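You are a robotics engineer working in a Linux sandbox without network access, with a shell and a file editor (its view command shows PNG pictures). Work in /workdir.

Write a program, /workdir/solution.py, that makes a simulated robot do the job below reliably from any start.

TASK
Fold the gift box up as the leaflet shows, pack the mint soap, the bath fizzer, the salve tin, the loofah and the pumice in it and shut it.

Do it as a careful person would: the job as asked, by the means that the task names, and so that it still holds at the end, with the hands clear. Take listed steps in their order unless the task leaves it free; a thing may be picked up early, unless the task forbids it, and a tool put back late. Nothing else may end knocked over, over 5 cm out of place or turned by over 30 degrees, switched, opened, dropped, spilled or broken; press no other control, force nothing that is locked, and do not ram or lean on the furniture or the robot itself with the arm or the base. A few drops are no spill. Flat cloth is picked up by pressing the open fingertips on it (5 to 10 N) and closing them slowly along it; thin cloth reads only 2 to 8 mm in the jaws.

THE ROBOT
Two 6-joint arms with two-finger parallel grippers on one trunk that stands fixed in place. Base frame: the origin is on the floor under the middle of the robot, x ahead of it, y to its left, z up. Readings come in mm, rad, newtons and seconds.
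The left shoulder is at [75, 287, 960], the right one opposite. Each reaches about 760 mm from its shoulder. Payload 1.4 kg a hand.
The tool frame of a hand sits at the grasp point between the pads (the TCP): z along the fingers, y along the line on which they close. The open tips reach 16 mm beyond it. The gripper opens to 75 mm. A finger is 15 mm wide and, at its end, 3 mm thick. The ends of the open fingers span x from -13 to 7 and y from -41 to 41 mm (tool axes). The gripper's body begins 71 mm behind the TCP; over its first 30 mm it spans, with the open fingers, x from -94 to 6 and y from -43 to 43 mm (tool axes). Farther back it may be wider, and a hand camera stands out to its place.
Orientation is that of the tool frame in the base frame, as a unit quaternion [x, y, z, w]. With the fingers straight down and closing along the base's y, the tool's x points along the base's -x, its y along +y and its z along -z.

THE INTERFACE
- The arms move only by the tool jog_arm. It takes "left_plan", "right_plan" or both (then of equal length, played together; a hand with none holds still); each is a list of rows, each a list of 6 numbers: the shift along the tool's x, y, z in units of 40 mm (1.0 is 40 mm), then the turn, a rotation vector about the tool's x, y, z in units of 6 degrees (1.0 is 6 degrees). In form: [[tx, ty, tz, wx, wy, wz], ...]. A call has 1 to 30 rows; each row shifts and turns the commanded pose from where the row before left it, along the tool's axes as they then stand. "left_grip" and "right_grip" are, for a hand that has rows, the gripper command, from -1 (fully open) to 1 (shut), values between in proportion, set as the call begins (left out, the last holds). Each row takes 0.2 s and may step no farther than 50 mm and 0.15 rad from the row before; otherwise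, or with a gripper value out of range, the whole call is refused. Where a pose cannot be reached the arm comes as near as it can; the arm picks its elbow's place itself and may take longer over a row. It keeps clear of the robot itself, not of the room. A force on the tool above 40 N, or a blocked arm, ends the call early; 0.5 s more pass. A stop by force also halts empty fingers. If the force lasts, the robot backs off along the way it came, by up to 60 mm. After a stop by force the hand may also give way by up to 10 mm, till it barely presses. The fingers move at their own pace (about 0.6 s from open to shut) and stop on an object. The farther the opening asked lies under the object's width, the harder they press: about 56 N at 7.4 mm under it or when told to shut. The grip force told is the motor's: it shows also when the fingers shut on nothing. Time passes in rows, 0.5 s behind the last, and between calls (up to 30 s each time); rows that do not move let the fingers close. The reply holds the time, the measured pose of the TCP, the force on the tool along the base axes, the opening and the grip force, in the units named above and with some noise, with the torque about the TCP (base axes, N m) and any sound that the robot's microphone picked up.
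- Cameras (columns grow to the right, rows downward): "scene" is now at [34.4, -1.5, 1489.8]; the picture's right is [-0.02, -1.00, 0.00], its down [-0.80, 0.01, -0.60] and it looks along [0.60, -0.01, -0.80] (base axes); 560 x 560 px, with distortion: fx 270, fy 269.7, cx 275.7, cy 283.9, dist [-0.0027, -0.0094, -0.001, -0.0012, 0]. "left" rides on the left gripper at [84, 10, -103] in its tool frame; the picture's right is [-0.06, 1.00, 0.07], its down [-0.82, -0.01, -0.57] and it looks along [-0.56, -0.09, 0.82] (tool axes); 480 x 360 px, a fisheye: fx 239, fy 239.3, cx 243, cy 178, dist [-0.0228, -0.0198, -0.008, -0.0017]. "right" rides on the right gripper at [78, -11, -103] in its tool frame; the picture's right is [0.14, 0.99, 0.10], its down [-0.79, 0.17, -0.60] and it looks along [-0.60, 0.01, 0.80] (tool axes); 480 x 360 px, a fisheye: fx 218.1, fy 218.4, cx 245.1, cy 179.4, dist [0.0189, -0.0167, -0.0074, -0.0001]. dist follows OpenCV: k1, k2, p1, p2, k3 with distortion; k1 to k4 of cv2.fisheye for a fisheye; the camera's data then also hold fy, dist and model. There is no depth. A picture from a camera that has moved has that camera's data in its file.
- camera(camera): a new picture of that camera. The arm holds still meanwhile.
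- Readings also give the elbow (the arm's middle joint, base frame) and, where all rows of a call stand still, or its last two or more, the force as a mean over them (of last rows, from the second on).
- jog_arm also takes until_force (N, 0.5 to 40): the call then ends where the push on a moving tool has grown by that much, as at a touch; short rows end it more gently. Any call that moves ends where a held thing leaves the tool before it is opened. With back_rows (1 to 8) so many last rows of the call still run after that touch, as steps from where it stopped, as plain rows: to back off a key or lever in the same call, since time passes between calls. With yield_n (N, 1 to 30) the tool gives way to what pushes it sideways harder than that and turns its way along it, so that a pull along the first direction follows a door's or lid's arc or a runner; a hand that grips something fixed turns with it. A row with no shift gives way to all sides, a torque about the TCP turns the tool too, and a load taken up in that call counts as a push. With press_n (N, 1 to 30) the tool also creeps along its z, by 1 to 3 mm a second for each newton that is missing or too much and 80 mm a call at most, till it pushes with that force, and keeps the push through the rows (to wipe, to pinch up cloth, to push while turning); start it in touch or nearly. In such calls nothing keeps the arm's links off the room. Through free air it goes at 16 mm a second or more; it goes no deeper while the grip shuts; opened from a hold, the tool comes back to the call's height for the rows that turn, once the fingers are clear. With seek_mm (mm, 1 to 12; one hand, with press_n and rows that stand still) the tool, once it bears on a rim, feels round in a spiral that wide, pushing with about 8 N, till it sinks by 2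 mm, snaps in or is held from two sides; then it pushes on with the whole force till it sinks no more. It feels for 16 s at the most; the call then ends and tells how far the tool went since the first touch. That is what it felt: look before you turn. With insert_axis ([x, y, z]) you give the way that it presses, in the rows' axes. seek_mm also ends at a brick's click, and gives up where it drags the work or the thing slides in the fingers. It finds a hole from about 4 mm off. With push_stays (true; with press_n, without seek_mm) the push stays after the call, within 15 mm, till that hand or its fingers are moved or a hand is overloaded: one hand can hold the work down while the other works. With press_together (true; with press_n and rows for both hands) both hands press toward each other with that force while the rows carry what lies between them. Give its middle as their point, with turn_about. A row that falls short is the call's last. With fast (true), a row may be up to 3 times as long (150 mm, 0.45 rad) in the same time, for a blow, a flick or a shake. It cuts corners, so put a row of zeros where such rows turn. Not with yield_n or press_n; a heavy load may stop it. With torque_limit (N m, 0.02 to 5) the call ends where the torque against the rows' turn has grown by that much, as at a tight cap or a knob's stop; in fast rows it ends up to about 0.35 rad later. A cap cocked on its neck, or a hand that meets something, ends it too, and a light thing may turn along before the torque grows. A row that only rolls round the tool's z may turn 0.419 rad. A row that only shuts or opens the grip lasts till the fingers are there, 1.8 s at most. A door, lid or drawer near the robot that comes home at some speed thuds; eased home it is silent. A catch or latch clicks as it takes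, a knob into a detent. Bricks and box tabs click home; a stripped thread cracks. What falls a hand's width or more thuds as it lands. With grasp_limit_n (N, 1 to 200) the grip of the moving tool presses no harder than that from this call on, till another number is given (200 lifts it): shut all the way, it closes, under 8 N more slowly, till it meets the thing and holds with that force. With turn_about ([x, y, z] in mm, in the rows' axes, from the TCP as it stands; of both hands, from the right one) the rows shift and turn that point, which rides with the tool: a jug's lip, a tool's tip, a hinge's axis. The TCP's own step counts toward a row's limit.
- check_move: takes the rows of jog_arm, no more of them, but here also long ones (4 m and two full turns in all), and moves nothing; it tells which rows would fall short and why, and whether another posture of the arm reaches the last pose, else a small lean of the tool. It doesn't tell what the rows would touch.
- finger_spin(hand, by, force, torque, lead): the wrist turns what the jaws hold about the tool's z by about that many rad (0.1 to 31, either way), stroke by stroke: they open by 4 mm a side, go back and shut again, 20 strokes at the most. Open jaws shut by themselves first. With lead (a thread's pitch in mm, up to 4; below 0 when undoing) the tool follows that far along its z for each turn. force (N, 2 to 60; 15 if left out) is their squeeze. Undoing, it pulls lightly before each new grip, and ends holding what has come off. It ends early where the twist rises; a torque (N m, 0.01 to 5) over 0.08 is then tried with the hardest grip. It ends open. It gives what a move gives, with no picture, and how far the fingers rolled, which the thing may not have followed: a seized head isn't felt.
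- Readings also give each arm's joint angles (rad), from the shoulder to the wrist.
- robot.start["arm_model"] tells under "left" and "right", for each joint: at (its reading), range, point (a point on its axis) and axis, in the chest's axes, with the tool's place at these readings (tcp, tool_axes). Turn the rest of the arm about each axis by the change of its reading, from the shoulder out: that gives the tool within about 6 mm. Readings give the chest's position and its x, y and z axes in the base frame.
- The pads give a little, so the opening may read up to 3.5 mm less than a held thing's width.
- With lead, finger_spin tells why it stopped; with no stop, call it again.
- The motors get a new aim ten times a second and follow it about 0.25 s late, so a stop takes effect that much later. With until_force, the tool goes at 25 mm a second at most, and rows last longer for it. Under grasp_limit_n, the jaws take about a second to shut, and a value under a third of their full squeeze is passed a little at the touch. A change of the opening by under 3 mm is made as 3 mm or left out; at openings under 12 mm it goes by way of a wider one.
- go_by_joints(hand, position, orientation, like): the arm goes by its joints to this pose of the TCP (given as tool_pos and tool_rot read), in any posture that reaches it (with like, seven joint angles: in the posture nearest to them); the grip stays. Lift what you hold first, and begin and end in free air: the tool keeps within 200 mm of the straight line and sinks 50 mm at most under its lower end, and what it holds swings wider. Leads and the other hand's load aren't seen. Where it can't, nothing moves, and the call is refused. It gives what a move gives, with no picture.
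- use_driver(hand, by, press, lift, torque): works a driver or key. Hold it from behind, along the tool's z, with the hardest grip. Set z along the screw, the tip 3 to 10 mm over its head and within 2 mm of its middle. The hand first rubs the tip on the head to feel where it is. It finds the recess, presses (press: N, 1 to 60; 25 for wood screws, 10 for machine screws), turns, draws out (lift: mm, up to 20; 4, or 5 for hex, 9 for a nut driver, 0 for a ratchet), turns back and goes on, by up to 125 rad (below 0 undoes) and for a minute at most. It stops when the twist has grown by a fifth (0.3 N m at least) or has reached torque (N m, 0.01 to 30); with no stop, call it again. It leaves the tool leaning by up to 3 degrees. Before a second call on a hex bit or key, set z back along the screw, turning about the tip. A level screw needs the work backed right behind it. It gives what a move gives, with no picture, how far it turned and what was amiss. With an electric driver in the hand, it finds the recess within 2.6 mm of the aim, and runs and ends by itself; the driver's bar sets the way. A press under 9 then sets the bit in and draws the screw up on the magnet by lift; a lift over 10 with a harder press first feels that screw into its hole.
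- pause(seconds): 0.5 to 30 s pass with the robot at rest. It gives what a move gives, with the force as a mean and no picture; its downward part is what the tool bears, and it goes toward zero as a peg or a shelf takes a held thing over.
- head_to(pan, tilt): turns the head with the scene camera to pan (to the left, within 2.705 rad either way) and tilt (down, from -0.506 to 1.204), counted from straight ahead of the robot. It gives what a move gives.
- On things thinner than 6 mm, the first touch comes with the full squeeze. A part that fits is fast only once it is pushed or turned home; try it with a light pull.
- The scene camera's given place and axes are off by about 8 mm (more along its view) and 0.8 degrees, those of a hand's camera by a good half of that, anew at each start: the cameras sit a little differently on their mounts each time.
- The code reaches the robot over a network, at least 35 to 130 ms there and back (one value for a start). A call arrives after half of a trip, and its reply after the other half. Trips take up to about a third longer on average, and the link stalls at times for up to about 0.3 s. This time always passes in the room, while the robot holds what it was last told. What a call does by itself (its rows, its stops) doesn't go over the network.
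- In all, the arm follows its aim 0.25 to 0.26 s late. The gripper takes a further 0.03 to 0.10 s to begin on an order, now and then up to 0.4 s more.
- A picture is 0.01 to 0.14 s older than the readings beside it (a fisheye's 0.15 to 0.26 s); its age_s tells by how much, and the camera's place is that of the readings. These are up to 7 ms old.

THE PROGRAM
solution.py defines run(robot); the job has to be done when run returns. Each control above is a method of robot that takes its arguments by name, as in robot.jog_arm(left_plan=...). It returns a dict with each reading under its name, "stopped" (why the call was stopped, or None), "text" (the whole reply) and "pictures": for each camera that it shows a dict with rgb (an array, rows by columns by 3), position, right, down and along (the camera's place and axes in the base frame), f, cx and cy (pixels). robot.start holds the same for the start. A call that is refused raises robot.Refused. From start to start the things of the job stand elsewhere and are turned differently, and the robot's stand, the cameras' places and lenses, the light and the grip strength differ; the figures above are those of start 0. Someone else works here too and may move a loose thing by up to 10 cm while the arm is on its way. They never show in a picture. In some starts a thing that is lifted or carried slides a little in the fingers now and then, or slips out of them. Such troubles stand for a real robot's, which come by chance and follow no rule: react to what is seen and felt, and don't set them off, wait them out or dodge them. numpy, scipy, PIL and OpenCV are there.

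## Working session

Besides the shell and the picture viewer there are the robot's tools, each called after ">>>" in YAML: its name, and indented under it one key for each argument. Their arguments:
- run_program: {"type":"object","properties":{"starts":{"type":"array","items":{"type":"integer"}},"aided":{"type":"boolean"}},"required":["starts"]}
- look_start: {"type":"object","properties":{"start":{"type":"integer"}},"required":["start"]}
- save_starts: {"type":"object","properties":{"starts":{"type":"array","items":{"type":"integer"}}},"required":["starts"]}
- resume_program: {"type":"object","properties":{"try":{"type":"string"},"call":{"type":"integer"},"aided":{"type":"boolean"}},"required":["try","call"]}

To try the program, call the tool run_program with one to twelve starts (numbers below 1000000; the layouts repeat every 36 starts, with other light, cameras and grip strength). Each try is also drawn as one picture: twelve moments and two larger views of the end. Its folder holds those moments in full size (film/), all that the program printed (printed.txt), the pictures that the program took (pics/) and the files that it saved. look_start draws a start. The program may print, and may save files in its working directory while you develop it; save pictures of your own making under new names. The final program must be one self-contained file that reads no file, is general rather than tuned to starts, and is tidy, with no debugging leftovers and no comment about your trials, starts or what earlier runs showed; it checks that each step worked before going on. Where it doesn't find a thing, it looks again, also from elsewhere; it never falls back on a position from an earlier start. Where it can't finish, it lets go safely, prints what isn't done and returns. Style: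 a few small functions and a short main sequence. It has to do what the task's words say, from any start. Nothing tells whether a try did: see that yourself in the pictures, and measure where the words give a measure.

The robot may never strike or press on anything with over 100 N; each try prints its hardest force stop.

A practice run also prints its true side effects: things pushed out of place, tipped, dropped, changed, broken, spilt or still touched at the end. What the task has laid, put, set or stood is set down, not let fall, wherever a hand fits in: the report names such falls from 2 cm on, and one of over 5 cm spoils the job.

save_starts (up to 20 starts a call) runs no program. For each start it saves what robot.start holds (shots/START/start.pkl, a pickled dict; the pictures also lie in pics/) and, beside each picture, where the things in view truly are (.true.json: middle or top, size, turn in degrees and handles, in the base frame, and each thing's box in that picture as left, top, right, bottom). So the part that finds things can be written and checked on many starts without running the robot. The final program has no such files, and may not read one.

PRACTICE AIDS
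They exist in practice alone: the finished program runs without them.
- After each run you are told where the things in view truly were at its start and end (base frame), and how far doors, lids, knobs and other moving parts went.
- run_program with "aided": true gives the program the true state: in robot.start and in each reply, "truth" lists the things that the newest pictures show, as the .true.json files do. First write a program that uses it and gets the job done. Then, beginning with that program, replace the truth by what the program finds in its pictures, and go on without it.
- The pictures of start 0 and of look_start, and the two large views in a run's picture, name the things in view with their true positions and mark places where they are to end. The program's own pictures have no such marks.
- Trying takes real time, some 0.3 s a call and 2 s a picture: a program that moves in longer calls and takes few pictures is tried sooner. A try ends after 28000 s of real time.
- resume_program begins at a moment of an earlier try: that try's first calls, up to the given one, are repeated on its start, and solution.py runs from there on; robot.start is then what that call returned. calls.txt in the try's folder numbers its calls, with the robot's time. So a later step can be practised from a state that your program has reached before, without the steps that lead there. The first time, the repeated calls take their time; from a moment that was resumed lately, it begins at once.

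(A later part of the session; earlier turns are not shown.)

```bash
cd /workdir && cat dev/job.py
```

```text
HINGES = {"left side": ((0, 96.5), (0, 1), 49.5), "right side": ((0, -96.5), (0, -1), 49.5),
          "left wing": ((205, 91.5), (0, 1), 40.8), "right wing": ((205, -91.5), (0, -1), 40.8),
          "flap": ((268.5, 0), (1, 0), 40.5)}
SETTING_TIME = 10
SPRING = 0.59
OVERBEND = {"side": 152.5, "wing": 157, "flap": 122}
CLOSED = {"back": (88, 1), "lid": (93, 6), "flap": (86, 2)}
AJAR = {"back": (48, 10), "lid": (40, 15)}
SPRUNG = {"front": (45, 10), "top": (50, 6), "inner": (50, 15)}


def astride(name, flip, lean, inset, tilt, opening=OPEN, press=0, lift=0, share=0):
    """An aim across a hinge, tilted inward about the inner fingertip, which stands so far inside the hinge."""
    hinge, out = (vec(*part, 0) for part in HINGES[name][:2])
    down = vec(0, 0, -1)
    R = turn(np.cross(down, out), tilt) @ np.array([np.cross(flip * out, down), flip * out, down]).T
    R, along = R @ turn("y", lean), vec(0, flip * share, 0)
    corner = TIP - (5 * np.sign(lean), flip * (opening / 2 + 3), 0)
    return Aim(hinge - inset * out + (0, 0, CARD + lift) + R @ along, R, press * down, corner + along)


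def lift_edge(rig, hand, flip, lean, name, angle):
    """Start a crease: one finger holds the card down, the other catches the panel's edge, and the hand tilts."""
    width = HINGES[name][2]
    at, share = partial(astride, name, flip, lean, 73 - width * cos(angle)), 12 * (angle < 6)
    rig.approach(hand, at(-2.3, lift=70))
    rig.go(hand, at(-2.3, lift=6 + width * sin(angle)))
    rig.settle(hand)
    rig.go(hand, at(-2.3), at(-2.3, press=24, share=share), speed=60)
    rig.feel_floor(hand)
    rig.go(hand, at(-2.3, 70, 24, share=share), grip=50, grasp_limit_n=17)
    rig.go(hand, at(30, 56, 24), speed=50)
    rig.go(hand, at(33, press=8), grip=OPEN, speed=80)
    rig.go(hand, at(0, press=3), at(0), at(0, lift=70))
    rig.review(rig.picture(hand), {name: (15 + angle, 12)})


def scoop_up(rig, hand, flip, lean, name, angle):
    """Get a finger under a raised panel, pinch the panel upright and bend it a little beyond."""
    at, inward = partial(astride, name, flip, lean, 5), -vec(*HINGES[name][1], 0) * np.interp(angle, (35, 60), (0, 10))
    rig.approach(hand, at(-2.3, lift=70))
    rig.go(hand, at(-2.3, lift=12 + 50 * sin(angle)).shifted(*inward))
    rig.settle(hand)
    rig.go(hand, at(-8, 56, lift=7).shifted(*inward), grip=56)
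    rig.go(hand, at(-15, 30, lift=8), at(-15, 3, lift=2), at(-15, 3, 3, 2), grip=SHUT, grasp_limit_n=40)
    rig.grip(hand, SHUT, 40)
    rig.go(hand, at(0, 3, 3, 2), at(30, 3, 3, 3))
    rig.pause(2)
    rig.go(hand, at(-10, 3, 2, 2), at(-10, 3, lift=2))
    rig.grip(hand, 36)
    rig.go(hand, at(0, 3, lift=70))
    rig.review(rig.picture(hand), {name: (66, 10)})


def bend_over(rig, hand, flip, lean, name, angle):
    """Pinch a standing panel and hold it bent far over, since card springs back."""
    def at(fold, depth=18, press=0):
        R = astride(name, flip, lean, 0, fold - 90).R
        return Aim((*HINGES[name][0], CARD / 2), R, (0, 0, -press), TIP + (0, 0, depth))

    most = OVERBEND[name.split()[-1]]
    start, rest = max(angle, 75), SPRING * most
    rig.approach(hand, at(90, 100), 44)
    rig.go(hand, at(start, 60))
    rig.settle(hand)
    rig.go(hand, at(start))
    rig.grip(hand, SHUT, 45)
    rig.check(hand, 1.0, 6.0)
    rig.go(hand, at(90, press=4), at(most - 25, press=4), at(most, press=4))
    rig.pause(SETTING_TIME)
    rig.go(hand, at(most - 25, press=3), at(rest, press=2), at(rest))
    rig.grip(hand, 30)
    rig.go(hand, at(rest, 60), at(90, 100))
    rig.review(rig.picture(hand), {name: (rest, 4), **{ear: (-14, 6) for ear in FOLDS if PANELS[ear][0] == name}})


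def crease_ways(name, folds=None):
    angle = folds[name] if folds else 70
    motion = lift_edge if angle < 22 else scoop_up if angle < 55 else bend_over
    movable = not folds or max(folds.values()) >= 55
    leans = (0, 10, -10) if motion is bend_over else (0,) if movable else (0, 12, -12, 22, -22)
    return [partial(motion, hand=hand, flip=flip, lean=lean, name=name, angle=max(angle, 0))
            for lean, hand, flip in product(leans, SIDE, (1, -1))]


def hold_down(rig, hand, spot):
    """Pin the box to the table with shut fingertips."""
    rig.approach(hand, spot.shifted(0, 0, 90), SHUT)
    rig.go(hand, spot.shifted(0, 0, 17), spot, spot.pressing(18))
    rig.feel_floor(hand)


def let_up(rig, hand, spot):
    rig.go(hand, spot, spot.shifted(*(vec(0, 0, 50) - 50 * spot.R[:, 2])))
    rig.park(hand)


def spot(u, v, *orientation):
    return Aim((u, v, CARD), hand_turn(*orientation))


def pushing(yaw, direction, slant=0):
    """A hand leant just so far along a push that the tapering fingers' front slants no more than given."""
    R = hand_turn(yaw)
    taper = np.degrees(np.arctan(max(-R[:, 0] @ direction, 0) + 0.3 * abs(R[:, 1] @ direction)))
    return turn(np.cross(direction, (0, 0, 1)), max(taper - slant, 0)) @ R


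def tuck_ear(rig, hand, held, name, angle, yaw):
    """Sweep an ear far round with shut fingers, then set its side upright again.

    At first only the fingers' tip touches the ear, low down; a higher push would tip the side in and jam the ear.
    """
    side, end, _ = name.split()
    s, e = SIDE[side], 1 if end == "back" else -1

    def at(sweep, lift=0):
        radius, height = np.interp(sweep, (45, 115), (45, 40)), np.interp(sweep, (30, 75, 110), (12, 32, 35))
        place = (e * (73.2 + radius * cos(sweep)), s * (100 - radius * sin(sweep)), height + lift)
        return Aim(place, pushing(s * yaw, -vec(e * sin(sweep), s * cos(sweep), 0), np.interp(sweep, (65, 95, 148), (-4, 18, 35))))

    def beside(v, w, push=0):
        return Aim((e * 50, s * v, w), at(0).R, (0, -s * push, 0))

    hold_down(rig, OTHER[hand], held)
    start = min(angle, -10) - 32
    rig.approach(hand, at(start, 80), SHUT)
    rig.go(hand, at(start))
    rig.go(hand, *[at(sweep) for sweep in np.linspace(start, 158 + 10 * e, 9)[1:]], speed=80)
    rig.pause(3)
    rig.go(hand, at(110), at(62), at(62, 55), speed=80)
    rig.go(hand, beside(135, 75), beside(135, 38))
    rig.go(hand, beside(98, 38, 1.5), beside(125, 38), beside(110, 110), speed=80)
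    close = rig.picture(hand)
    rig.park(hand)
    let_up(rig, OTHER[hand], held)
    rig.review(close, {name: (88 + 6 * e, 12), side + " side": (88, 2)})


def ear_ways(name, folds=None):
    angle = folds[name] if folds else -14
    yaws = (0, 25, 50, 85, -25) if "back" in name else (75, 100, 130, 160, 55, 35)
    holds = [(hand, spot(0, -10 * s, s * yaw, 10, 35 * s)) for yaw in (10, -20, 50) for hand, s in SIDE.items()]
    holds += [("left", spot(-160, -60, *turned)) for turned in ((0, 35), (60, 38, 9), (30, 30, -27), (-75, 20, 36))]
    holds += [("left", spot(180, -70, 0, 20, 36))]
    return [partial(tuck_ear, hand=hand, held=held, name=name, angle=angle, yaw=yaw) for yaw in yaws for hand, held in holds]


def pitched(aim, u, degrees, lift):
    """An aim as it lies when the box is tipped about its floor's edge at u."""
    R, edge = turn("y", degrees), vec(u, 0, 0)
    return aim.within(R, edge - R @ edge + (0, 0, lift))


def tip_over(rig, hand, grip, name, degrees):
    """Start the front or back wall's crease by tipping the box over it, against the table."""
    u = np.sign(degrees) * 76.5
    take_wall(rig, hand, grip)
    rig.go(hand, *[pitched(grip, u, share * degrees, 7) for share in (0.2, 0.45, 0.7, 1)], speed=60)
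    rig.pause(SETTING_TIME)
    rig.go(hand, pitched(grip, u, degrees / 2, 4), grip)
    leave_wall(rig, hand, grip, {name: (20, 8)})


def tip_ways(name, folds=None):
    leans, degrees = ((-16, -8, 0), -48) if name == "front" else ((26, 34, 16), 62)
    return [partial(tip_over, hand=hand, grip=wall_grip(side, 1, lean, -25, CARD + 1), name=name, degrees=degrees)
            for hand, side, lean in product(SIDE, SIDE, leans)]


def press_top(rig, hand, top):
    """Feel about for the rolled wall's top and keep pressing on it; tells whether it was found."""
    for shift in (0, -4, 4, -8):
        aim = top.shifted(shift, 0, 0)
        rig.go(hand, aim.shifted(0, 0, 10))
        rig.settle(hand)
        rig.go(hand, aim, aim.pressing(16), speed=60)
        if rig.arrived(hand, 12):
            rig.go(hand, aim.pressing(16 if rig.clicked() else 23), speed=60)
            return True
        rig.go(hand, aim, aim.shifted(0, 0, 12))
    return False


def rolled(rig):
    """The folds of the rolled front wall; its top counts as home only if the tabs were heard to click."""
    top = 81 if rig.clicked() else 75
    return {"front": (89, 1), "top": (top, 0), "inner": (180 - top, 0), "left side": (89, 1), "right side": (89, 1),
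            "left front ear": (90, 0), "right front ear": (90, 0)}


def fork(flip, lean, finger, u, w, tilt, opening, push=0, press=0):
    """An aim across the front wall for the outer fingertip (-1), the inner one (1) or their middle."""
    across = finger * opening / 2 + 2 * (finger > 0)
    return Aim((u, 45 * flip, w), hand_turn(-90 * flip, lean, flip * tilt), (push, 0, -press), TIP + (0, flip * across, 0))


def pinch_home(rig, hand, held, flip, lean):
    """Pinch the rolled wall together while the other hand presses its tabs home."""
    helper, top, middle = OTHER[hand], Aim((-72, -65 * flip, 53), held.R), partial(fork, flip, lean, 0, -72)
    rig.go(hand, middle(8, 1, 0))
    rig.grip(hand, SHUT)
    rig.go(helper, held, held.shifted(0, -20 * flip, 70), top.shifted(0, 0, 18))
    rig.check(hand, 5.5, 20)
    rig.look(helper, rolled(rig))
    rig.grip(hand, SHUT, 9)
    press_top(rig, helper, top)
    rig.grip(hand, 30)
    rig.go(helper, top, top.shifted(0, -40 * flip, 60))
    rig.park(helper)
    rig.go(hand, middle(110, 0, 0))
    rig.review(rig.picture(hand), rolled(rig))


def roll_front(rig, hand, held, flip, lean):
    """Raise the front wall, roll the inner wall over the ears and lock it."""
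    outer, inner = (partial(fork, flip, lean, finger) for finger in (-1, 1))
    hold_down(rig, OTHER[hand], held)
    rig.travel(hand, outer(-150, 110, 0, OPEN).shifted(0, 140 * flip, 0), grip=OPEN)
    rig.approach(hand, outer(-181, 110, 0, OPEN))
    rig.go(hand, outer(-181, 14, 2, OPEN))
    rig.go(hand, outer(-168, 22, 10, OPEN, 2), outer(-148, 42, 20, OPEN, 3), outer(-118, 56, 22, OPEN, 3), speed=80)
    rig.go(hand, outer(-98, 65, 15, 50, 2), outer(-80, 68, 12, 50, 2.5), grip=50)
    rig.pause(3)
    rig.go(hand, outer(-135, 52, 15, 50), outer(-160, 75, 5, 50), outer(-160, 115, 0, 50))
    rig.go(hand, inner(-155, 115, 0, 0), inner(-155, 62, 0, 0), grip=SHUT)
    rig.go(hand, inner(-135, 68, 10, 0, 1), speed=80)
    rig.go(hand, inner(-105, 83, 18, 42, 2), inner(-75, 88, 25, 42, 3), inner(-55, 82, 30, 42, 6, 3),
           inner(-42, 68, 30, 42, 3, 6), inner(-40, 53, 20, 42, 0, 7), speed=80, grip=42)
    rig.go(hand, outer(-82, 30, 8, 42, 0, 8), outer(-81, 18, 3, 42, 0, 6), speed=80)
    rig.grip(hand, 27)
    rig.go(hand, outer(-80, 8, 0, 27, 1, 6))
    pinch_home(rig, hand, held, flip, lean)


def roll_ways(name, folds=None, motion=roll_front):
    return [partial(motion, hand=hand, flip=flip, lean=lean, held=spot(25, -10 * flip, yaw * flip, ahead, 34 * flip))
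            for lean in (10, 22, 33) for hand, flip in SIDE.items() for yaw, ahead in ((10, 10), (45, -10), (105, 20), (-30, -5))]


def pinch_again(rig, hand, held, flip, lean):
    above = fork(flip, lean, 0, -68, 110, 0, 0)
    rig.approach(OTHER[hand], held.shifted(0, 0, 90), SHUT)
    rig.go(OTHER[hand], held)
    rig.travel(hand, above.shifted(-60, 140 * flip, 0))
    rig.approach(hand, above, 50)
    pinch_home(rig, hand, held, flip, lean)


def lock_tabs(rig, hand, top):
    """Press the tabs home; if no top is felt, the wall may have sprung open."""
    rig.approach(hand, top.shifted(0, 0, 50), SHUT)
    others = [] if press_top(rig, hand, top) else [SPRUNG]
    rig.go(hand, top, top.shifted(0, 0, 60))
    rig.review(rig.picture(hand), rolled(rig), *others)


def lock_ways(name, folds=None):
    return [partial(lock_tabs, hand=hand, top=Aim((-71, 0, 53), hand_turn(yaw, ahead)))
            for ahead, yaw, hand in product((0, 15), (0, -40, 40), SIDE)] + roll_ways(name, motion=pinch_again)


def shut_lid(rig, hand, flip, back, lid):
    """One hand forks the front wall, as a stop and as a shoehorn for the flap; the other brings the lid over."""
    s, helper = SIDE[hand], OTHER[hand]

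    def horn(tilt, opening, press=0, push=0, lift=0, out=0):
        return Aim((-68.5 - out, -10 * flip, 52.5 + lift), turn("y", -tilt) @ hand_turn(-90 * flip, 3), (push, 0, -press),
                   (0, flip * opening / 2, 7))

    def on_lid(back, lid, push=0, press=0):
        (R, t), lean = panel_frames({"back": back, "lid": lid})["lid"], hand_turn(-90 * s, 10, -22 * s)
        if back + lid < 65:
            return Aim(R @ vec(270, 0, 0) + t, lean, (-push, 0, 0), (0, -4 * s, -2))
        return Aim(R @ vec(250, 0, 0) + t, lean, R @ vec(0, 0, push) - (0, 0, press), (0, -2 * s, 16))

    rig.approach(helper, horn(45, 30, lift=70), 30)
    rig.go(helper, horn(45, 30, lift=25))
    rig.settle(helper)
    rig.go(helper, horn(45, 30), horn(45, 30, 4))
    rig.go(helper, horn(45, 22, 9, 2), grip=22, grasp_limit_n=7)
    below = on_lid(max(back - 10, 9), lid)
    rig.travel(hand, below.shifted(35, 0, 105), grip=SHUT, grasp_limit_n=200)
    rig.resync(hand)
    rig.go(hand, below.shifted(35, 0, 0))
    rig.go(hand, below, *[on_lid(angle, lid, 3) for angle in np.linspace(back + 2, 60, 3)], speed=80)
    rig.go(hand, on_lid(75, lid, 2), on_lid(90, lid, 1.5), on_lid(90, max(lid, 12), 1.5), speed=80)
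    rig.go(hand, *[on_lid(88, max(lid, angle), 1, 0.5) for angle in (30, 42, 52)], speed=60)
    rig.go(helper, horn(45, 22, 5))
    rig.go(hand, on_lid(87, 62, 1, 1), on_lid(87, 70, 1, 1), speed=60)
    rig.check_place(hand, 28)
    rig.go(helper, horn(32, 22, 5), horn(20, 22, 5), speed=60)
    rig.go(hand, on_lid(87, 77, 2, 2), on_lid(87, 84, 2, 2), speed=50)
    rig.go(helper, horn(25, 22), horn(25, 22, lift=30, out=16), speed=60)
    rig.go(helper, horn(25, 22, lift=70, out=70))
    rig.go(hand, on_lid(90, 90, 0, 4), on_lid(90, 90, 0, 12), speed=50)
    rig.check_place(hand, 22)
    rig.pause(SETTING_TIME)
    rig.go(hand, on_lid(90, 90), on_lid(90, 90).shifted(0, 0, 130))
    rig.review(rig.picture(helper), CLOSED, AJAR)


def shut_ways(name, folds=None):
    back, lid = (folds["back"], folds["lid"]) if folds else (20, 0)
    return [partial(shut_lid, hand=hand, flip=flip, back=back, lid=lid) for hand, flip in product(SIDE, (1, -1))]
```

```bash
cd /workdir && cat dev/plan.py dev/pack.py
```

```text
STATIONS = np.array(list(product(range(240, 481, 12), range(20, 401, 19), (*range(-40, 111, 10), 25, 35, 45))), float)
TIGHT, ENOUGH, AMPLE = -8.0, 5.0, 20.0


class Rehearsal:
    """Stands in for the rig and only notes where a motion takes the hands."""

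    def __init__(self, motion):
        self.scenes = [{}]
        motion(self)

    def go(self, hand, *aims, **_):
        for aim in aims:
            self.scenes.append({**self.scenes[-1], hand: aim})

    def approach(self, hand, aim, *_):
        self.go(hand, aim)

    def park(self, hand):
        self.scenes.append({other: aim for other, aim in self.scenes[-1].items() if other != hand})

    def arrived(self, *_):
        return True

    def __getattr__(self, _):
        return lambda *_, **__: None

    travel, clicked = go, arrived


def aim_slack(belief, hand, aim, R, p):
    """The slack at an aim in each of many frames; the pose that a hard push commands must clear the plate too."""
    pose = aim.pose(R, p)
    if np.linalg.norm(aim.force) < 10:
        return belief.slack(hand, *pose)
    command = pose_for(hand, flexed(hand, belief.joints(hand, *pose), R @ aim.force, aim.point))
    return np.minimum(belief.slack(hand, *pose), off_plate(hand, *command).min(-1) + 4)


def leeway(rig, motion, stations, hopeless=0):
    """How far (degrees or mm) the arms keep from their limits and from each other in a motion, at each station."""
    R, p = station_frames(stations, rig.belief.get("box")[2])
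    least, scenes = np.full(len(stations), AMPLE), Rehearsal(motion).scenes
    for before, scene in zip(scenes, scenes[1:]):
        alive = np.nonzero(least > hopeless)[0]
        for hand, aim in scene.items():
            if aim is not before.get(hand) and len(alive):
                least[alive] = np.minimum(least[alive], aim_slack(rig.belief, hand, aim, R[alive], p[alive]))
                if aim.force[2] < -10:
                    least[alive] -= 99 * (rig.table.least(rig.table.inside, aim.place[None], stations[alive]) < 4)
    for scene in scenes:
        alive = np.nonzero(least > hopeless)[0]
        if len(scene) == 2 and len(alive):
            arms = [arm_balls(hand, *aim.pose(R[alive], p[alive])) for hand, aim in scene.items()]
            least[alive] = np.minimum(least[alive], gap(*arms))
    return least


def room_at(rig, stations, front=20):
    """How far the box keeps from other things and from tipping off the table, which it needs from u = front on."""
    rim = placed(rig.belief.folds(), RIM_PANEL[::3], RIM_POINT[::3])
    feet = np.array([(front, 60, 0), (front, -60, 0), (76, 60, 0), (76, -60, 0)], float)
    return np.minimum(rig.table.least(rig.table.clear, rim, stations) / 2, rig.table.least(rig.table.inside, feet, stations))


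def station_now(rig):
    return rig.belief.get("box")[None, [0, 1, 3]]


def leeways_here(rig, ways):
    return np.array([leeway(rig, way, station_now(rig), TIGHT)[0] for way in ways])


def wall_grip(side, flip, ahead, u=10, height=29):
    """An aim that has a standing side wall between the fingers."""
    return Aim((u, 96.5 * SIDE[side], height), turn("y", -ahead) @ hand_turn(90 - 90 * flip))


def take_wall(rig, hand, grip, angle=90):
    """Close a hand on a side wall."""
    above = grip.shifted(0, np.sign(grip.place[1]) * 40 * cos(angle), 0)
    rig.approach(hand, above.shifted(0, 0, 110 - grip.place[2]), 38)
    rig.go(hand, above.shifted(0, 0, 60 - grip.place[2]))
    rig.settle(hand, 3)
    rig.go(hand, above)
    rig.grip(hand, SHUT, 45)
    rig.check(hand, 1.0, 5.0)


def leave_wall(rig, hand, grip, folds):
    rig.grip(hand, 30)
    rig.go(hand, grip.shifted(0, 0, 110 - grip.place[2]))
    rig.review(rig.picture(hand), folds)


def carries(rig, start, ends):
    """For each end station the leeway of the best way to carry the box there from a start, and that (hand, side, grip)."""
    legs = [start + share * (ends - start) for share in np.linspace(0.2, 1, 5)]
    passable = np.min([room_at(rig, leg) for leg in legs], 0) >= min(room_at(rig, start)[0], 3)
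    best, ways = np.zeros(len(ends)), np.full(len(ends), None)
    for hand, side, flip, ahead in product(SIDE, SIDE, (1, -1), (0, 15, -15, 30, -30)):
        grip = wall_grip(side, flip, ahead)

        def holding(rig):
            rig.go(hand, grip, grip.shifted(0, 0, 80))

        at_start = leeway(rig, holding, start)[0]
        if rig.belief.folds()[side + " side"] > 55 and at_start > 0:
            score = np.min([leeway(rig, holding, leg) for leg in legs], 0).clip(max=at_start) * passable
            for k in np.nonzero(score > best + 1)[0]:
                best[k], ways[k] = score[k], (hand, side, grip)
    return best, ways


def carry(rig, hand, side, grip, station):
    """Lift the box a little by a side wall and set it down at a station."""
    angle = rig.belief.folds()[side + " side"]
    take_wall(rig, hand, grip, angle)
    height, way = rig.belief.get("box")[2], np.linspace(station_now(rig)[0], station, 6)
    rig.go(hand, *[grip.shifted(0, 0, 6).within(*frame) for frame in zip(*station_frames(way, height))], frame=BASE, speed=120)
    rig.belief.mean[rig.belief.at["box"]] = np.insert(station, 2, height)
    rig.go(hand, grip)
    leave_wall(rig, hand, grip, {side + " side": (angle, 1.5 if angle > 80 else 6)})


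def bring_box(rig, steps, front):
    """Carry the box toward where the first step, and as many as may be of the next ones, can be done.

    Tells whether the box was moved.
    """
    stations = np.r_[station_now(rig), STATIONS[room_at(rig, STATIONS, front) > 0]]
    room, score = room_at(rig, stations, front), np.zeros(len(stations))
    least = np.where(room > 0, room + 4, 0).clip(max=AMPLE)
    for ways in steps:
        first = ways is steps[0]
        alive = np.nonzero(least > (0 if first else ENOUGH + 1))[0]
        if len(alive):
            least[alive] = np.minimum(least[alive], np.max([leeway(rig, way, stations[alive]) for way in ways], 0))
        score += 3 * least.clip(min=0) if first else np.where(least > ENOUGH + 1, least - 4, 0)
    score -= 0.002 * np.linalg.norm((stations - stations[0]) * (1, 1, 3), axis=1)
    if score[0] > max(0.8 * score.max() - 4, 0):
        return False
    direct, ways = carries(rig, station_now(rig), STATIONS)
    for target in stations[score > 0][np.argsort(-score[score > 0])][:40]:
        both = np.where((STATIONS == target).all(1), direct, 0)
        if both.max() < ENOUGH:
            both = np.minimum(direct, carries(rig, target[None], STATIONS)[0])
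        if both.max() > 1:
            carry(rig, *ways[both.argmax()], STATIONS[both.argmax()])
            return True
    return False


def make_room(rig, steps, front):
    """Move the box until the first of some steps is within reach; gives the leeway of each of its ways."""
    scores = leeways_here(rig, steps[0])
    for _ in range(4):
        if (scores.max() >= ENOUGH and room_at(rig, station_now(rig), front)[0] > 0) or not bring_box(rig, steps, front):
            break
        scores = leeways_here(rig, steps[0])
    if scores.max() <= TIGHT:
        raise Unfinished("there is no room to work on the box")
    return scores


def perform(rig, name, steps, front):
    """Do the first of some steps on a panel, in the best way of those tried least."""
    scores = make_room(rig, steps, front)
    keys = [[(name, way.func), (name, way.func, k)] for k, way in enumerate(steps[0])]
    usable = np.nonzero(scores >= min(scores.max(), ENOUGH))[0]
    k = max(usable, key=lambda k: min(scores[k], 2 * ENOUGH) - 0.01 * k - AMPLE * sum(rig.tries[key] for key in keys[k]))
    rig.tries.update(keys[k])
    steps[0][k](rig)


def recover(rig, outcomes=({},)):
    """After a stop: get the hands free and find the box again."""
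    for _ in range(4):
        try:
            rig.let_go()
            return rig.overview(outcomes)
        except Stopped:
            continue
    raise Unfinished("the hands do not come free")


GRASP = vec(0, 0, 6)
WIDEST_TREAT = 57
PLACES = np.array(list(product(np.arange(-33, 48, 4), np.arange(-60, 61, 4), [CARD])))


def finger_points(aim, opening):
    return (finger_edges(opening).reshape(-1, 3) - aim.point) @ aim.R.T + aim.place


def clearance(points, treats):
    """How far sets of points keep from the treats and from the box's walls."""
    u, v, w = np.moveaxis(points, -1, 0)
    rooms = [np.maximum(abs(np.maximum(abs(u - 1) - 74, abs(v) - 98)) - 4, w - 54)]
    rooms += [np.maximum(treat.room(points), w - treat.place[2] - 26) for treat in treats]
    return np.min(rooms, (0, -1))


def treat_grip(place, yaw, ahead, aside):
    return Aim(place + (0, 0, 13 + abs(aside) / 2), hand_turn(yaw, ahead, aside), point=GRASP)


def reach_left(rig, hand, aim, shifts):
    """What the arm has to spare at an aim and above it, for each of some shifts."""
    box_R, box_p = rig.belief.box()
    p, R = aim.pose(box_R, box_p)
    p, R = p + shifts @ box_R.T, np.broadcast_to(R, (len(shifts), 3, 3))
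    return np.minimum(*(rig.belief.slack(hand, p + (0, 0, lift), R) for lift in (0, 65))) - 4


def best_pick(rig, hand, lean, treat, others):
    """The score and the aim of the best grip with a lean; an oblong treat is best taken across."""
    def rated(skew):
        aim = treat_grip(treat.place, treat.heading + skew, *lean)
        room = clearance(finger_points(aim, span(treat, aim) + 20), others)
        return min(reach_left(rig, hand, aim, np.zeros((1, 3)))[0], 6) + min(room, 4) - (span(treat, aim) - treat.width) / 2, aim

    return max(map(rated, range(0, 360, 15)), key=lambda pick: pick[0])


def span(treat, aim):
    """The treat's size between the fingers."""
    return treat.width + (treat.length - treat.width) * abs(aim.R[:, 1] @ turn("z", treat.heading)[:, 0])


def best_put(rig, hand, lean, treat, lengthwise, packed):
    """The score and the aim of the best free place in the box, corners first, and the treat as it will lie there."""
    def rated(yaw):
        aim, heading = treat_grip(vec(0, 0, 0), yaw, *lean), yaw + 90 * lengthwise
        end = turn("z", heading)[:, 0] * (treat.length - treat.width) / 2
        fits = (abs(PLACES - (7, 0, 0)) + abs(end) + treat.width / 2 <= (58, 78, 99)).all(1)
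        fingers = finger_points(aim, (treat.length if lengthwise else treat.width) + 8)
        rooms = [clearance(PLACES[:, None] + fingers, packed), reach_left(rig, hand, aim, PLACES)]
        rooms += [other.room(PLACES + way * end) - treat.width / 2 + 3 for other in packed for way in (1, -1)]
        score = np.min(rooms, 0).clip(max=5) + 0.08 * abs(PLACES - (7, 0, 0)).sum(1) - 99 * ~fits
        place = PLACES[score.argmax()]
        return score.max(), aim.shifted(*place), Treat(place, heading, treat.length, treat.width)

    return max(map(rated, range(0, 360, 15)), key=lambda put: put[0])


def plan_transfer(rig, treat, others, packed):
    """The hand, the aims for picking and putting and the treat's new place; the hand keeps its lean, so the treat stays level."""
    best = (-np.inf,)
    for ahead, aside, hand in product((0, 10, -10, 20, -20, 30, -30, 38), (0, 8, -8), ("right", "left")):
        score, pick = best_pick(rig, hand, (ahead, aside), treat, others + packed)
        score -= 0.13 * abs(ahead) + 0.25 * abs(aside) + (hand == "left")
        if score + 13 > best[0]:
            lengthwise = span(treat, pick) > treat.width + 0.9 * (treat.length - treat.width)
            more, put, laid = best_put(rig, hand, (ahead, aside), treat, lengthwise, packed)
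            if score + more > best[0]:
                best = (score + more, hand, pick, put, laid)
    return best[1:]


def seen_treats(rig, view, middle, reach):
    """The treats that a picture shows round a place, in the box's frame, each on the level it lies on."""
    (R, p), eye = rig.belief.box(), rig.belief.camera(view)[1]
    treats = spot_treats(rig.belief, view, R @ vec(*middle[:2], BOARD_HEIGHT) + p, reach, 2 if reach > 200 else 1.5)
    for treat in treats:
        on_board = (abs((treat.place - (*rig.table.board[:2], 0)) @ turn("z", rig.table.board[2]))[:2] < BOARD.max(0)).all()
        ray = treat.place + (0, 0, TREAT_HEIGHT) - eye
        treat.place = R.T @ (treat.place - (0 if on_board else BOARD_HEIGHT - 2) * ray / ray[2] - p)
        treat.heading -= rig.belief.get("box")[3]
    return [treat for treat in treats if treat.score > 0.5]


def loose_treats(rig, packed, mistaken):
    """The treats that are not packed yet, seen from the head or else with a hand's camera."""
    def unknown(treats):
        return [treat for treat in treats if all(other.room(treat.place) > 0 for other in packed + mistaken)]

    view = rig.overview()
    rig.table.find_board(rig.belief, view)
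    R, p = rig.belief.box()
    board = R.T @ (vec(*rig.table.board[:2], p[2]) - p)
    treats = [treat for treat in unknown(seen_treats(rig, view, 0.6 * board, 380)) if treat.score > 0.62]
    for share in (0, 0.4, 0.8, 1.1):
        if not treats:
            rig.travel("right", Aim(p + R @ (share * board) + (40, 0, 150), DOWN), BASE, grip=OPEN)
            treats = unknown(seen_treats(rig, rig.picture("right"), share * board, 150))
    return treats[:TREAT_COUNT - len(packed)]


def transfer(rig, treat, hand, pick, put):
    """Take a treat with a gentle grip, carry it over the wall and set it down."""
    size = span(treat, pick)
    rig.park(OTHER[hand])
    rig.travel(hand, pick.shifted(0, 0, 65), grip=size + 20)
    rig.go(hand, pick.shifted(0, 0, 28))
    rig.settle(hand)
    rig.go(hand, pick)
    rig.grip(hand, SHUT, 10)
    rig.check(hand, 12, size + 6)
    rig.go(hand, pick.shifted(0, 0, 67 - treat.place[2]))
    rig.travel(hand, put.shifted(0, 0, 64))
    rig.look(hand)
    set_down(rig, hand, put, size)


def set_down(rig, hand, put, size):
    """Let go of a treat on the box's floor, widely if it was squashed, and feel that the fingers come up empty."""
    squashed = rig.opening(hand) < 0.6 * size
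    for opening in (WIDEST_TREAT + 7 if squashed else rig.opening(hand) + 9, OPEN):
        rig.go(hand, put.shifted(0, 0, 28))
        rig.settle(hand)
        rig.go(hand, put, speed=80)
        rig.check(hand, 12, size + 6)
        rig.grip(hand, opening)
        rig.go(hand, put.shifted(0, 0, 64))
        rig.grip(hand, SHUT, 10)
        if rig.opening(hand) < 8:
            return rig.go(hand, put.shifted(0, 0, 90))
    raise Unfinished("a treat sticks to the fingers")


def pack(rig):
    """Put the treats in the box, the biggest first."""
    packed, mistaken = rig.packed, []
    for _ in range(4 * TREAT_COUNT):
        try:
            treats = loose_treats(rig, packed, mistaken)
            if not treats:
                mistaken.clear()
                continue
            treat = max(treats, key=lambda treat: treat.length)
            others = [other for other in treats if other is not treat]
            hand, pick, _, _ = plan_transfer(rig, treat, others, packed)
            rig.park(OTHER[hand])
            rig.travel(hand, pick.shifted(0, 0, 80), grip=OPEN, speed=220, grasp_limit_n=200)
            rig.resync(hand)
            near = seen_treats(rig, rig.picture(hand), treat.place, 22)
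            if not near:
                mistaken.append(treat)
                continue
            *way, laid = plan_transfer(rig, near[0], others, packed)
            transfer(rig, near[0], *way)
            packed.append(laid)
        except Stopped:
            rig.let_go()
        if len(packed) == TREAT_COUNT:
            return
    raise Unfinished(f"only {len(packed)} of the {TREAT_COUNT} treats are in the box")


def look_into(rig, yaw):
    rig.approach("right", Aim((15, 0, 100), hand_turn(yaw, 12)))


def pack_ways():
    return [partial(look_into, yaw=yaw) for yaw in (-30, 0, 30, 60)]
```

```bash
cd /workdir && cat dev/rig.py dev/kin.py
```

```text
TIP = vec(0, 0, 16)
OPEN, SHUT = 75.0, 0.0
GAZES = [(0.2, 1.1), (0.7, 1.0), (-0.3, 1.0)]


def hand_turn(yaw=0.0, ahead=0.0, aside=0.0):
    """A tool orientation: fingers down, then leant ahead and to the left, then turned about the vertical."""
    return turn("z", yaw) @ turn("x", aside) @ turn("y", -ahead) @ DOWN


class Aim:
    """Where a point of the tool is to be, how the tool is turned there and the force it is to push with."""

    def __init__(self, place, R, force=(0, 0, 0), point=TIP):
        self.place, self.R, self.force, self.point = vec(*place), R, vec(*force), vec(*point)

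    def within(self, R, p):
        return Aim(R @ self.place + p, R @ self.R, R @ self.force, self.point)

    def pose(self, R, p):
        """The tool's pose for this aim in a frame, or in each of many."""
        return R @ (self.place - self.R @ self.point) + p, R @ self.R

    def shifted(self, *shift):
        return Aim(self.place + shift, self.R, self.force, self.point)

    def pressing(self, force):
        return Aim(self.place, self.R, (0, 0, -force), self.point)

    def toward(self, other, share):
        place = self.place + self.R @ (other.point - self.point)
        swing = Rot.from_rotvec(share * Rot.from_matrix(other.R @ self.R.T).as_rotvec()).as_matrix()
        return Aim(place + share * (other.place - place), swing @ self.R,
                   self.force + share * (other.force - self.force), other.point)


class Stopped(Exception):
    """A motion could not be carried through."""


class Unfinished(Exception):
    """The job cannot go on."""


class Rig:
    """The robot, moved by true places and forces."""

    def __init__(self, robot):
        self.robot, self.reading, self.belief = robot, robot.start, Belief()
        self.command, self.aim, self.asked = {}, {}, dict.fromkeys(SIDE, OPEN)
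        self.trim = {hand: np.zeros(6) for hand in SIDE}
        self.heard, self.tries, self.packed = "", Counter(), []
        self.table, self.gaze, self.doubted = None, None, False
        for hand in SIDE:
            self.take_over(hand)

    def read_pose(self, hand):
        return vec(*self.reading[hand + "_tool_pos"]), Rot.from_quat(self.reading[hand + "_tool_rot"]).as_matrix()

    def joints(self, hand):
        return joints_for(hand, *self.read_pose(hand))

    def opening(self, hand):
        return self.reading[hand + "_gripper_width"]

    def take_over(self, hand):
        """Go on from where the arm stands."""
        push = -vec(*self.reading[hand + "_ft_force"])
        loaded = np.linalg.norm(push) > 6
        self.command[hand] = self.felt_command(hand) if loaded else self.read_pose(hand)
        self.aim[hand] = Aim(*self.belief.tool(hand, self.joints(hand)), push * loaded, (0, 0, 0))

    def felt_command(self, hand):
        """The pose that the motors are pulling toward, going by their torques."""
        force, torque = (-vec(*self.reading[hand + key]) for key in ("_ft_force", "_wrist_torque"))
        return pose_for(hand, flexed(hand, self.joints(hand), force, torque=1000 * torque))

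    def joints_at(self, hand, aim):
        return self.belief.joints(hand, *aim.pose(*BASE))

    def eased(self, hand, aim):
        """The aim with its orientation changed as little as the arm needs to get there."""
        def turned(x):
            return cv2.Rodrigues(x)[0] @ aim.R

        def faults(x):
            left = self.belief.margins(hand, aim.place - turned(x) @ aim.point, turned(x))
            return np.r_[x * vec(3, 3, 2), np.minimum(left - 5, 0)]

        if not faults(np.zeros(3)).any():
            return aim
        return Aim(aim.place, turned(least_squares(faults, np.zeros(3), x_scale=0.2, max_nfev=60).x), aim.force, aim.point)

    def command_for(self, hand, aim):
        """The pose to command so that the soft arm, held at the aim, pushes with its force."""
        q = self.joints_at(hand, aim)
        if aim.force.any():
            q = flexed(hand, q, aim.force, aim.point)
        return pose_for(hand, np.clip(q + self.trim[hand], JOINT_RANGE[:, 0] + 0.03, JOINT_RANGE[:, 1] - 0.03))

    def row_to(self, hand, aim):
        (p, R), (to_p, to_R) = self.command[hand], self.command_for(hand, aim)
        shift, swing = R.T @ (to_p - p), Rot.from_matrix(R.T @ to_R).as_rotvec()
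        shift, swing = shift / max(1, np.linalg.norm(shift) / 48), swing / max(1, np.linalg.norm(swing) / 0.148)
        self.command[hand] = (p + R @ shift, R @ Rot.from_rotvec(swing).as_matrix())
        return np.r_[shift / 40, np.degrees(swing) / 6].tolist()

    def row_count(self, hand, aim, speed):
        (p, R), (to_p, to_R) = self.command[hand], self.command_for(hand, aim)
        return max(np.linalg.norm(to_p - p) / (0.2 * speed), Rot.from_matrix(R.T @ to_R).magnitude() / min(0.12, speed / 650))

    def move(self, paths, speed=150, grip=None, frame=None, **options):
        """Lead the hands through their aims (in the box's frame), in step; tells whether nothing stopped them."""
        frame = frame or self.belief.box()
        plans, stages = {hand: [] for hand in paths}, []
        for stage, aims in enumerate(zip(*paths.values())):
            goals = {hand: self.eased(hand, aim.within(*frame)) for hand, aim in zip(paths, aims)}
            count = int(max(self.row_count(hand, goal, speed) for hand, goal in goals.items())) + 1
            stages += [stage] * count
            for hand, goal in goals.items():
                plans[hand] += [self.row_to(hand, self.aim[hand].toward(goal, (k + 1) / count)) for k in range(count)]
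                self.aim[hand] = goal
        for hand, opening in (grip or {}).items():
            options.update(self.grip_order(hand, opening))
        for first in range(0, len(stages), 30):
            part = {hand + "_plan": rows[first:first + 30] for hand, rows in plans.items()}
            if not self.note(self.robot.jog_arm(**part, **options)):
                row = re.search(r"row (\d+)", self.reading["stopped"] or "")
                rest = row and {hand: aims[stages[first + int(row[1]) - 1]:] for hand, aims in paths.items()}
                return bool(rest) and self.move(rest, speed, None, frame, **options)
        return True

    def grip_order(self, hand, opening):
        self.asked[hand] = opening
        return {hand + "_grip": float(np.clip(1 - 2 * opening / OPEN, -1, 1))}

    def note(self, reading):
        """Take in a reply; tells whether the robot still holds the poses that it was sent to."""
        self.reading = reading
        self.heard += str(reading.get("heard", ""))
        lost = [hand for hand in SIDE
                if reading["stopped"] or hand + " hand out of reach" in reading["text"] or self.gave_up_push(hand)]
        for hand in lost:
            self.take_over(hand)
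        harmless = any(f"({hand} hand): the held thing left" in str(reading["stopped"]) and self.asked[hand] > 10 for hand in SIDE)
        if reading["stopped"] and not harmless:
            raise Stopped(reading["stopped"])
        return not lost

    def gave_up_push(self, hand):
        asked, felt = np.linalg.norm(self.aim[hand].force), np.linalg.norm(self.reading[hand + "_ft_force"])
        return asked > 15 and felt < 5 and np.linalg.norm(self.read_pose(hand)[0] - self.command[hand][0]) > 25

    def go(self, hand, *aims, grip=None, **options):
        return self.move({hand: aims}, grip=None if grip is None else {hand: grip}, **options)

    def travel(self, hand, aim, frame=None, **options):
        """Go to an aim through free air, turning the wrist the way that its joints allow."""
        start, goal = self.aim[hand], self.eased(hand, aim.within(*(frame or self.belief.box())))
        q, to_q = (joints_for(hand, a.place - a.R @ a.point, a.R) for a in (start, goal))
        shares = np.linspace(0, 1, int(np.abs(to_q - q).max() / 0.5) + 2)[1:-1]
        way = [Aim(start.toward(goal, k).place, pose_for(hand, q + k * (to_q - q))[1], point=goal.point) for k in shares]
        return self.go(hand, *way, goal, frame=BASE, **options)

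    def park(self, hand):
        if np.linalg.norm(self.aim[hand].place - PARK[hand].place) > 5:
            self.travel(hand, PARK[hand], BASE, speed=220)

    def stay(self, hand, **options):
        return self.go(hand, self.aim[hand], frame=BASE, **options)

    def pause(self, seconds):
        self.note(self.robot.pause(seconds=seconds))

    def grip(self, hand, opening, limit=200):
        """Set the fingers and wait for them."""
        self.note(self.robot.jog_arm(**{hand + "_plan": [[0.0] * 6]}, **self.grip_order(hand, opening), grasp_limit_n=limit))

    def check(self, hand, least, most):
        """Make sure that the fingers hold something of such a width."""
        if not least <= self.opening(hand) <= most:
            raise Stopped("the fingers missed")

    def arrived(self, hand, within):
        p, R = self.belief.tool(hand, self.joints(hand))
        return np.linalg.norm(p + R @ self.aim[hand].point - self.aim[hand].place) < within

    def check_place(self, hand, within):
        if not self.arrived(hand, within):
            raise Stopped("something is in the way")

    def feel_floor(self, hand):
        """Learn the table's height from a fingertip that is pressing on the card."""
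        q, point = self.joints(hand), self.aim[hand].point

        def height(x):
            p, R = self.belief.tool(hand, q, x)
            return (p + R @ point - self.belief.box(x)[1])[2:]

        self.belief.loosen(hand + " foot", (0, 0, 0.7))
        if not self.belief.observe(height, CARD / 2, 1.2) and height(None)[0] < -15:
            raise Stopped("the card gave way")

    def clicked(self):
        return "click" in self.heard

    def resync(self, hand):
        """In free air: make sure that the robot's commanded pose is the one on record."""
        p, R = self.command[hand]
        try:
            self.note(self.robot.go_by_joints(hand=hand, position=p.tolist(), like=self.reading[hand + "_joint angles"],
                                              orientation=Rot.from_matrix(R).as_quat().tolist()))
        except self.robot.Refused:
            pass

    def settle(self, hand, within=1.5, keep=False):
        """Work off what friction and loads leave between a hand and its aim; with keep, later moves allow for it too."""
        for _ in range(5):
            goal, q = self.joints_at(hand, self.aim[hand]), self.joints(hand)
            if np.linalg.norm(pose_for(hand, goal)[0] - pose_for(hand, q)[0]) < within:
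                break
            self.trim[hand] = np.clip(self.trim[hand] + 0.8 * (goal - q), -0.1, 0.1)
            self.stay(hand)
        self.trim[hand] *= keep

    def picture(self, camera):
        self.pause(0.5)
        picture = self.robot.camera(camera=camera)["pictures"][camera]
        if camera not in SIDE:
            return View(camera, picture)
        view = View(camera, picture, self.read_pose(camera), self.opening(camera))
        self.belief.reset(camera + " play", 0, PLAY)
        if self.opening(camera) > 70:
            self.belief.see_fingers(view, self.opening(camera))
        return view

    def look(self, hand, folds=None):
        """Place the box finely by a hand's camera; tells whether it was recognised."""
        self.belief.expect(folds or {})
        self.belief.loosen("box", (3, 3, 0, 1))
        return self.belief.see_box(self.picture(hand), 0.55) >= 0.55

    def overview(self, outcomes=({},), lost=False):
        """Take the hands out of the way and find the box from the head, folded as one of some outcomes; gives the picture."""
        for hand in SIDE:
            self.park(hand)
        for pan, tilt in GAZES:
            if (pan, tilt) != self.gaze:
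                self.gaze = pan, tilt
                self.note(self.robot.head_to(pan=pan, tilt=tilt))
            view = self.picture("scene")
            matches = [find_box(self.belief, view, folds, lost) for folds in outcomes]
            share, belief = max(matches, key=lambda match: match[0] + 0.06 * (match is matches[0]))
            if share >= 0.5:
                self.belief = belief
                return view
            for name, angle in self.belief.folds().items():
                self.belief.loosen(name, 6 * (angle > 5))
        raise Unfinished("the box is not to be seen")

    def approach(self, hand, aim, opening=OPEN):
        """Come to where a motion begins and see from there how the box lies now."""
        self.travel(hand, aim, grip=opening, speed=220, grasp_limit_n=200)
        self.resync(hand)
        if not self.look(hand) and not self.doubted:
            self.doubted = True
            raise Stopped("the box is not where it was")

    def review(self, close, folds, *others):
        """After a motion, see from the head and in a close picture how the box lies.

        folds gives the likely (angle, spread) of the panels that were worked on; others are less likely outcomes.
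        """
        self.doubted = False
        far = self.overview((folds, *others))
        finer = deepcopy(self.belief)
        finer.loosen("box", (5, 5, 0, 1.5))
        finer.expect({} if others else folds)
        if finer.see_box(close) >= 0.5:
            self.belief = finer
        for name, (angle, spread) in folds.items():
            if "ear" in name and spread > 10:
                self.belief.reset(name, ear_angle(self.belief, (close, far), name, angle), 3)

    def let_go(self):
        """Open the fingers a little and draw the hands back and up."""
        for hand in SIDE:
            aim = self.aim[hand]
            self.trim[hand] *= 0
            if np.linalg.norm(aim.place - PARK[hand].place) > 60:
                self.grip(hand, self.opening(hand) + 20)
                self.go(hand, Aim(aim.place, aim.R, point=aim.point).shifted(*(vec(0, 0, 60) - 40 * aim.R[:, 2])), frame=BASE)


BASE = (np.eye(3), np.zeros(3))
PARK = {"left": Aim((250, 560, 940), DOWN), "right": Aim((280, -480, 940), DOWN)}
import re
from collections import Counter, namedtuple
from contextlib import suppress
from copy import deepcopy
from functools import partial
from itertools import product

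import cv2
import numpy as np
from numpy.lib.stride_tricks import sliding_window_view
from scipy.optimize import least_squares
from scipy.spatial.transform import Rotation as Rot

SIDE = {"left": 1.0, "right": -1.0}
OTHER = {"left": "right", "right": "left"}
JOINT_RANGE = np.array([[-2.583, 3.019], [-1.536, 2.059], [0.035, 3.054],
                        [-1.536, 1.536], [0.035, 3.107], [-2.059, 2.059]])
UPPER_ARM, FOREARM, FOREARM_BEND = 264.0, np.hypot(245, 60), np.arctan2(60, 245)
HAND_PARTS = np.array([[84, 0, -104, 30], [30, 0, -135, 22], [-44, 0, -122, 36], [-44, 0, -166, 42], [-15, 0, -30, 24],
                       [-78, 28, -88, 20], [-78, -28, -88, 20], [-10, 28, -88, 20], [-10, -28, -88, 20]], float)
ARM_RADII = np.r_[65, 60, 50, 45, 45, 48, 45, HAND_PARTS[:, 3]]
SHOULDER = {hand: np.array([60, 300 * side, 960]) for hand, side in SIDE.items()}
WRIST = np.array([44.0, 0, 166.3])
STIFFNESS = np.array([80, 80, 80, 10, 10, 10]) * 1000.0
PLATE_FRONT, PLATE_TOP = 165.0, 900.0
DOWN = np.diag([-1.0, 1.0, -1.0])


def vec(*values):
    return np.array(values, float)


def unit(v):
    return np.asarray(v, float) / np.linalg.norm(v)


def sin(degrees):
    return np.sin(np.radians(degrees))


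def cos(degrees):
    return np.cos(np.radians(degrees))


def turn(axis, degrees):
    """Rotation matrix about a named axis or a vector."""
    axis = np.eye(3)["xyz".index(axis)] if isinstance(axis, str) else unit(axis)
    return cv2.Rodrigues(axis * np.radians(degrees))[0]


def joints_for(hand, p, R):
    """The six joint angles that put the tool at a pose (or at each of many), or stretch the arm toward it."""
    side = SIDE[hand]
    x, y, z = np.moveaxis(p - R @ WRIST - SHOULDER[hand], -1, 0)
    azimuth = np.arctan2(y, x)
    c, s = np.cos(azimuth)[..., None], np.sin(azimuth)[..., None]
    ahead, aside = c * R[..., 0, :] + s * R[..., 1, :], c * R[..., 1, :] - s * R[..., 0, :]
    pitch = np.arctan2(-R[..., 2, 2], ahead[..., 2])
    yaw, roll = np.arcsin(np.clip(aside[..., 2], -1, 1)), np.arctan2(aside[..., 0], aside[..., 1])
    out, up = np.hypot(x, y) - 20 - 74 * np.cos(pitch), z + 74 * np.sin(pitch)
    cosine = (out ** 2 + up ** 2 - UPPER_ARM ** 2 - FOREARM ** 2) / (2 * UPPER_ARM * FOREARM)
    bend = np.arccos(np.clip(cosine, -1, 1))
    shoulder = np.arctan2(out, up) - np.arctan2(FOREARM * np.sin(bend), UPPER_ARM + FOREARM * np.cos(bend))
    elbow = bend + FOREARM_BEND - np.maximum(cosine - 1, 0)
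    return np.stack([-side * azimuth, shoulder, elbow, pitch - shoulder - elbow + np.pi / 2,
                     np.pi / 2 + side * yaw, -side * roll], -1)


def arm_balls(hand, p, R):
    """The middles of balls that cover the forearm and the hand."""
    q = np.moveaxis(joints_for(hand, p, R), -1, 0)[..., None]
    fore, pitch, swing = q[1] + q[2] - FOREARM_BEND, q[1] + q[2] + q[3] - np.pi / 2, -SIDE[hand] * q[0]
    along, motor = FOREARM * vec(0, 0.2, 0.4, 0.6, 0.8, 1, 1), vec(0, 0, 0, 0, 0, 0, 92)
    out = 20 + UPPER_ARM * np.sin(q[1]) + along * np.sin(fore) + motor * np.cos(pitch - 0.74)
    up = UPPER_ARM * np.cos(q[1]) + along * np.cos(fore) - motor * np.sin(pitch - 0.74)
    forearm = np.stack([out * np.cos(swing), out * np.sin(swing), up], -1) + SHOULDER[hand]
    return np.concatenate([forearm, HAND_PARTS[:, :3] @ np.swapaxes(R, -1, -2) + p[..., None, :]], -2)


def off_plate(hand, p, R):
    """How far the arm's parts keep from the robot's own mounting plate."""
    balls = arm_balls(hand, p, R)
    return np.maximum(balls[..., 0] - PLATE_FRONT, balls[..., 2] - PLATE_TOP) - ARM_RADII


def gap(one, other):
    """The clearance between the balls of two arms."""
    apart = np.linalg.norm(one[..., None, :] - other[..., None, :, :], axis=-1)
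    return (apart - ARM_RADII[:, None] - ARM_RADII).min((-1, -2))


def pose_for(hand, q):
    """The tool's pose at six joint angles, or at each of many sets."""
    side, q = SIDE[hand], q.T
    fore, pitch, swing = q[1] + q[2] - FOREARM_BEND, q[1] + q[2] + q[3] - np.pi / 2, -side * q[0]
    out = 20 + UPPER_ARM * np.sin(q[1]) + FOREARM * np.sin(fore) + 74 * np.cos(pitch)
    up = UPPER_ARM * np.cos(q[1]) + FOREARM * np.cos(fore) - 74 * np.sin(pitch)
    R = Rot.from_euler("ZYZ", vec(swing, pitch, side * (q[4] - np.pi / 2)).T)
    R = (R * Rot.from_euler("XY", vec(-side * q[5], 0 * pitch + np.pi / 2).T)).as_matrix()
    return SHOULDER[hand] + vec(out * np.cos(swing), out * np.sin(swing), up).T + R @ WRIST, R


def flexed(hand, q, force, point=vec(0, 0, 0), torque=vec(0, 0, 0)):
    """The joint angles to ask of the soft arm so that, held at q, a point of its tool pushes with a force."""
    (p, R), work = pose_for(hand, q), []
    for step in np.eye(6) * 1e-5:
        p1, R1 = pose_for(hand, q + step)
        swing = Rot.from_matrix(R1 @ np.swapaxes(R, -1, -2)).as_rotvec()
        work.append(((p1 - p + (R1 - R) @ point) * force + swing * torque).sum(-1))
    return q + np.transpose(work) / 1e-5 / STIFFNESS
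```

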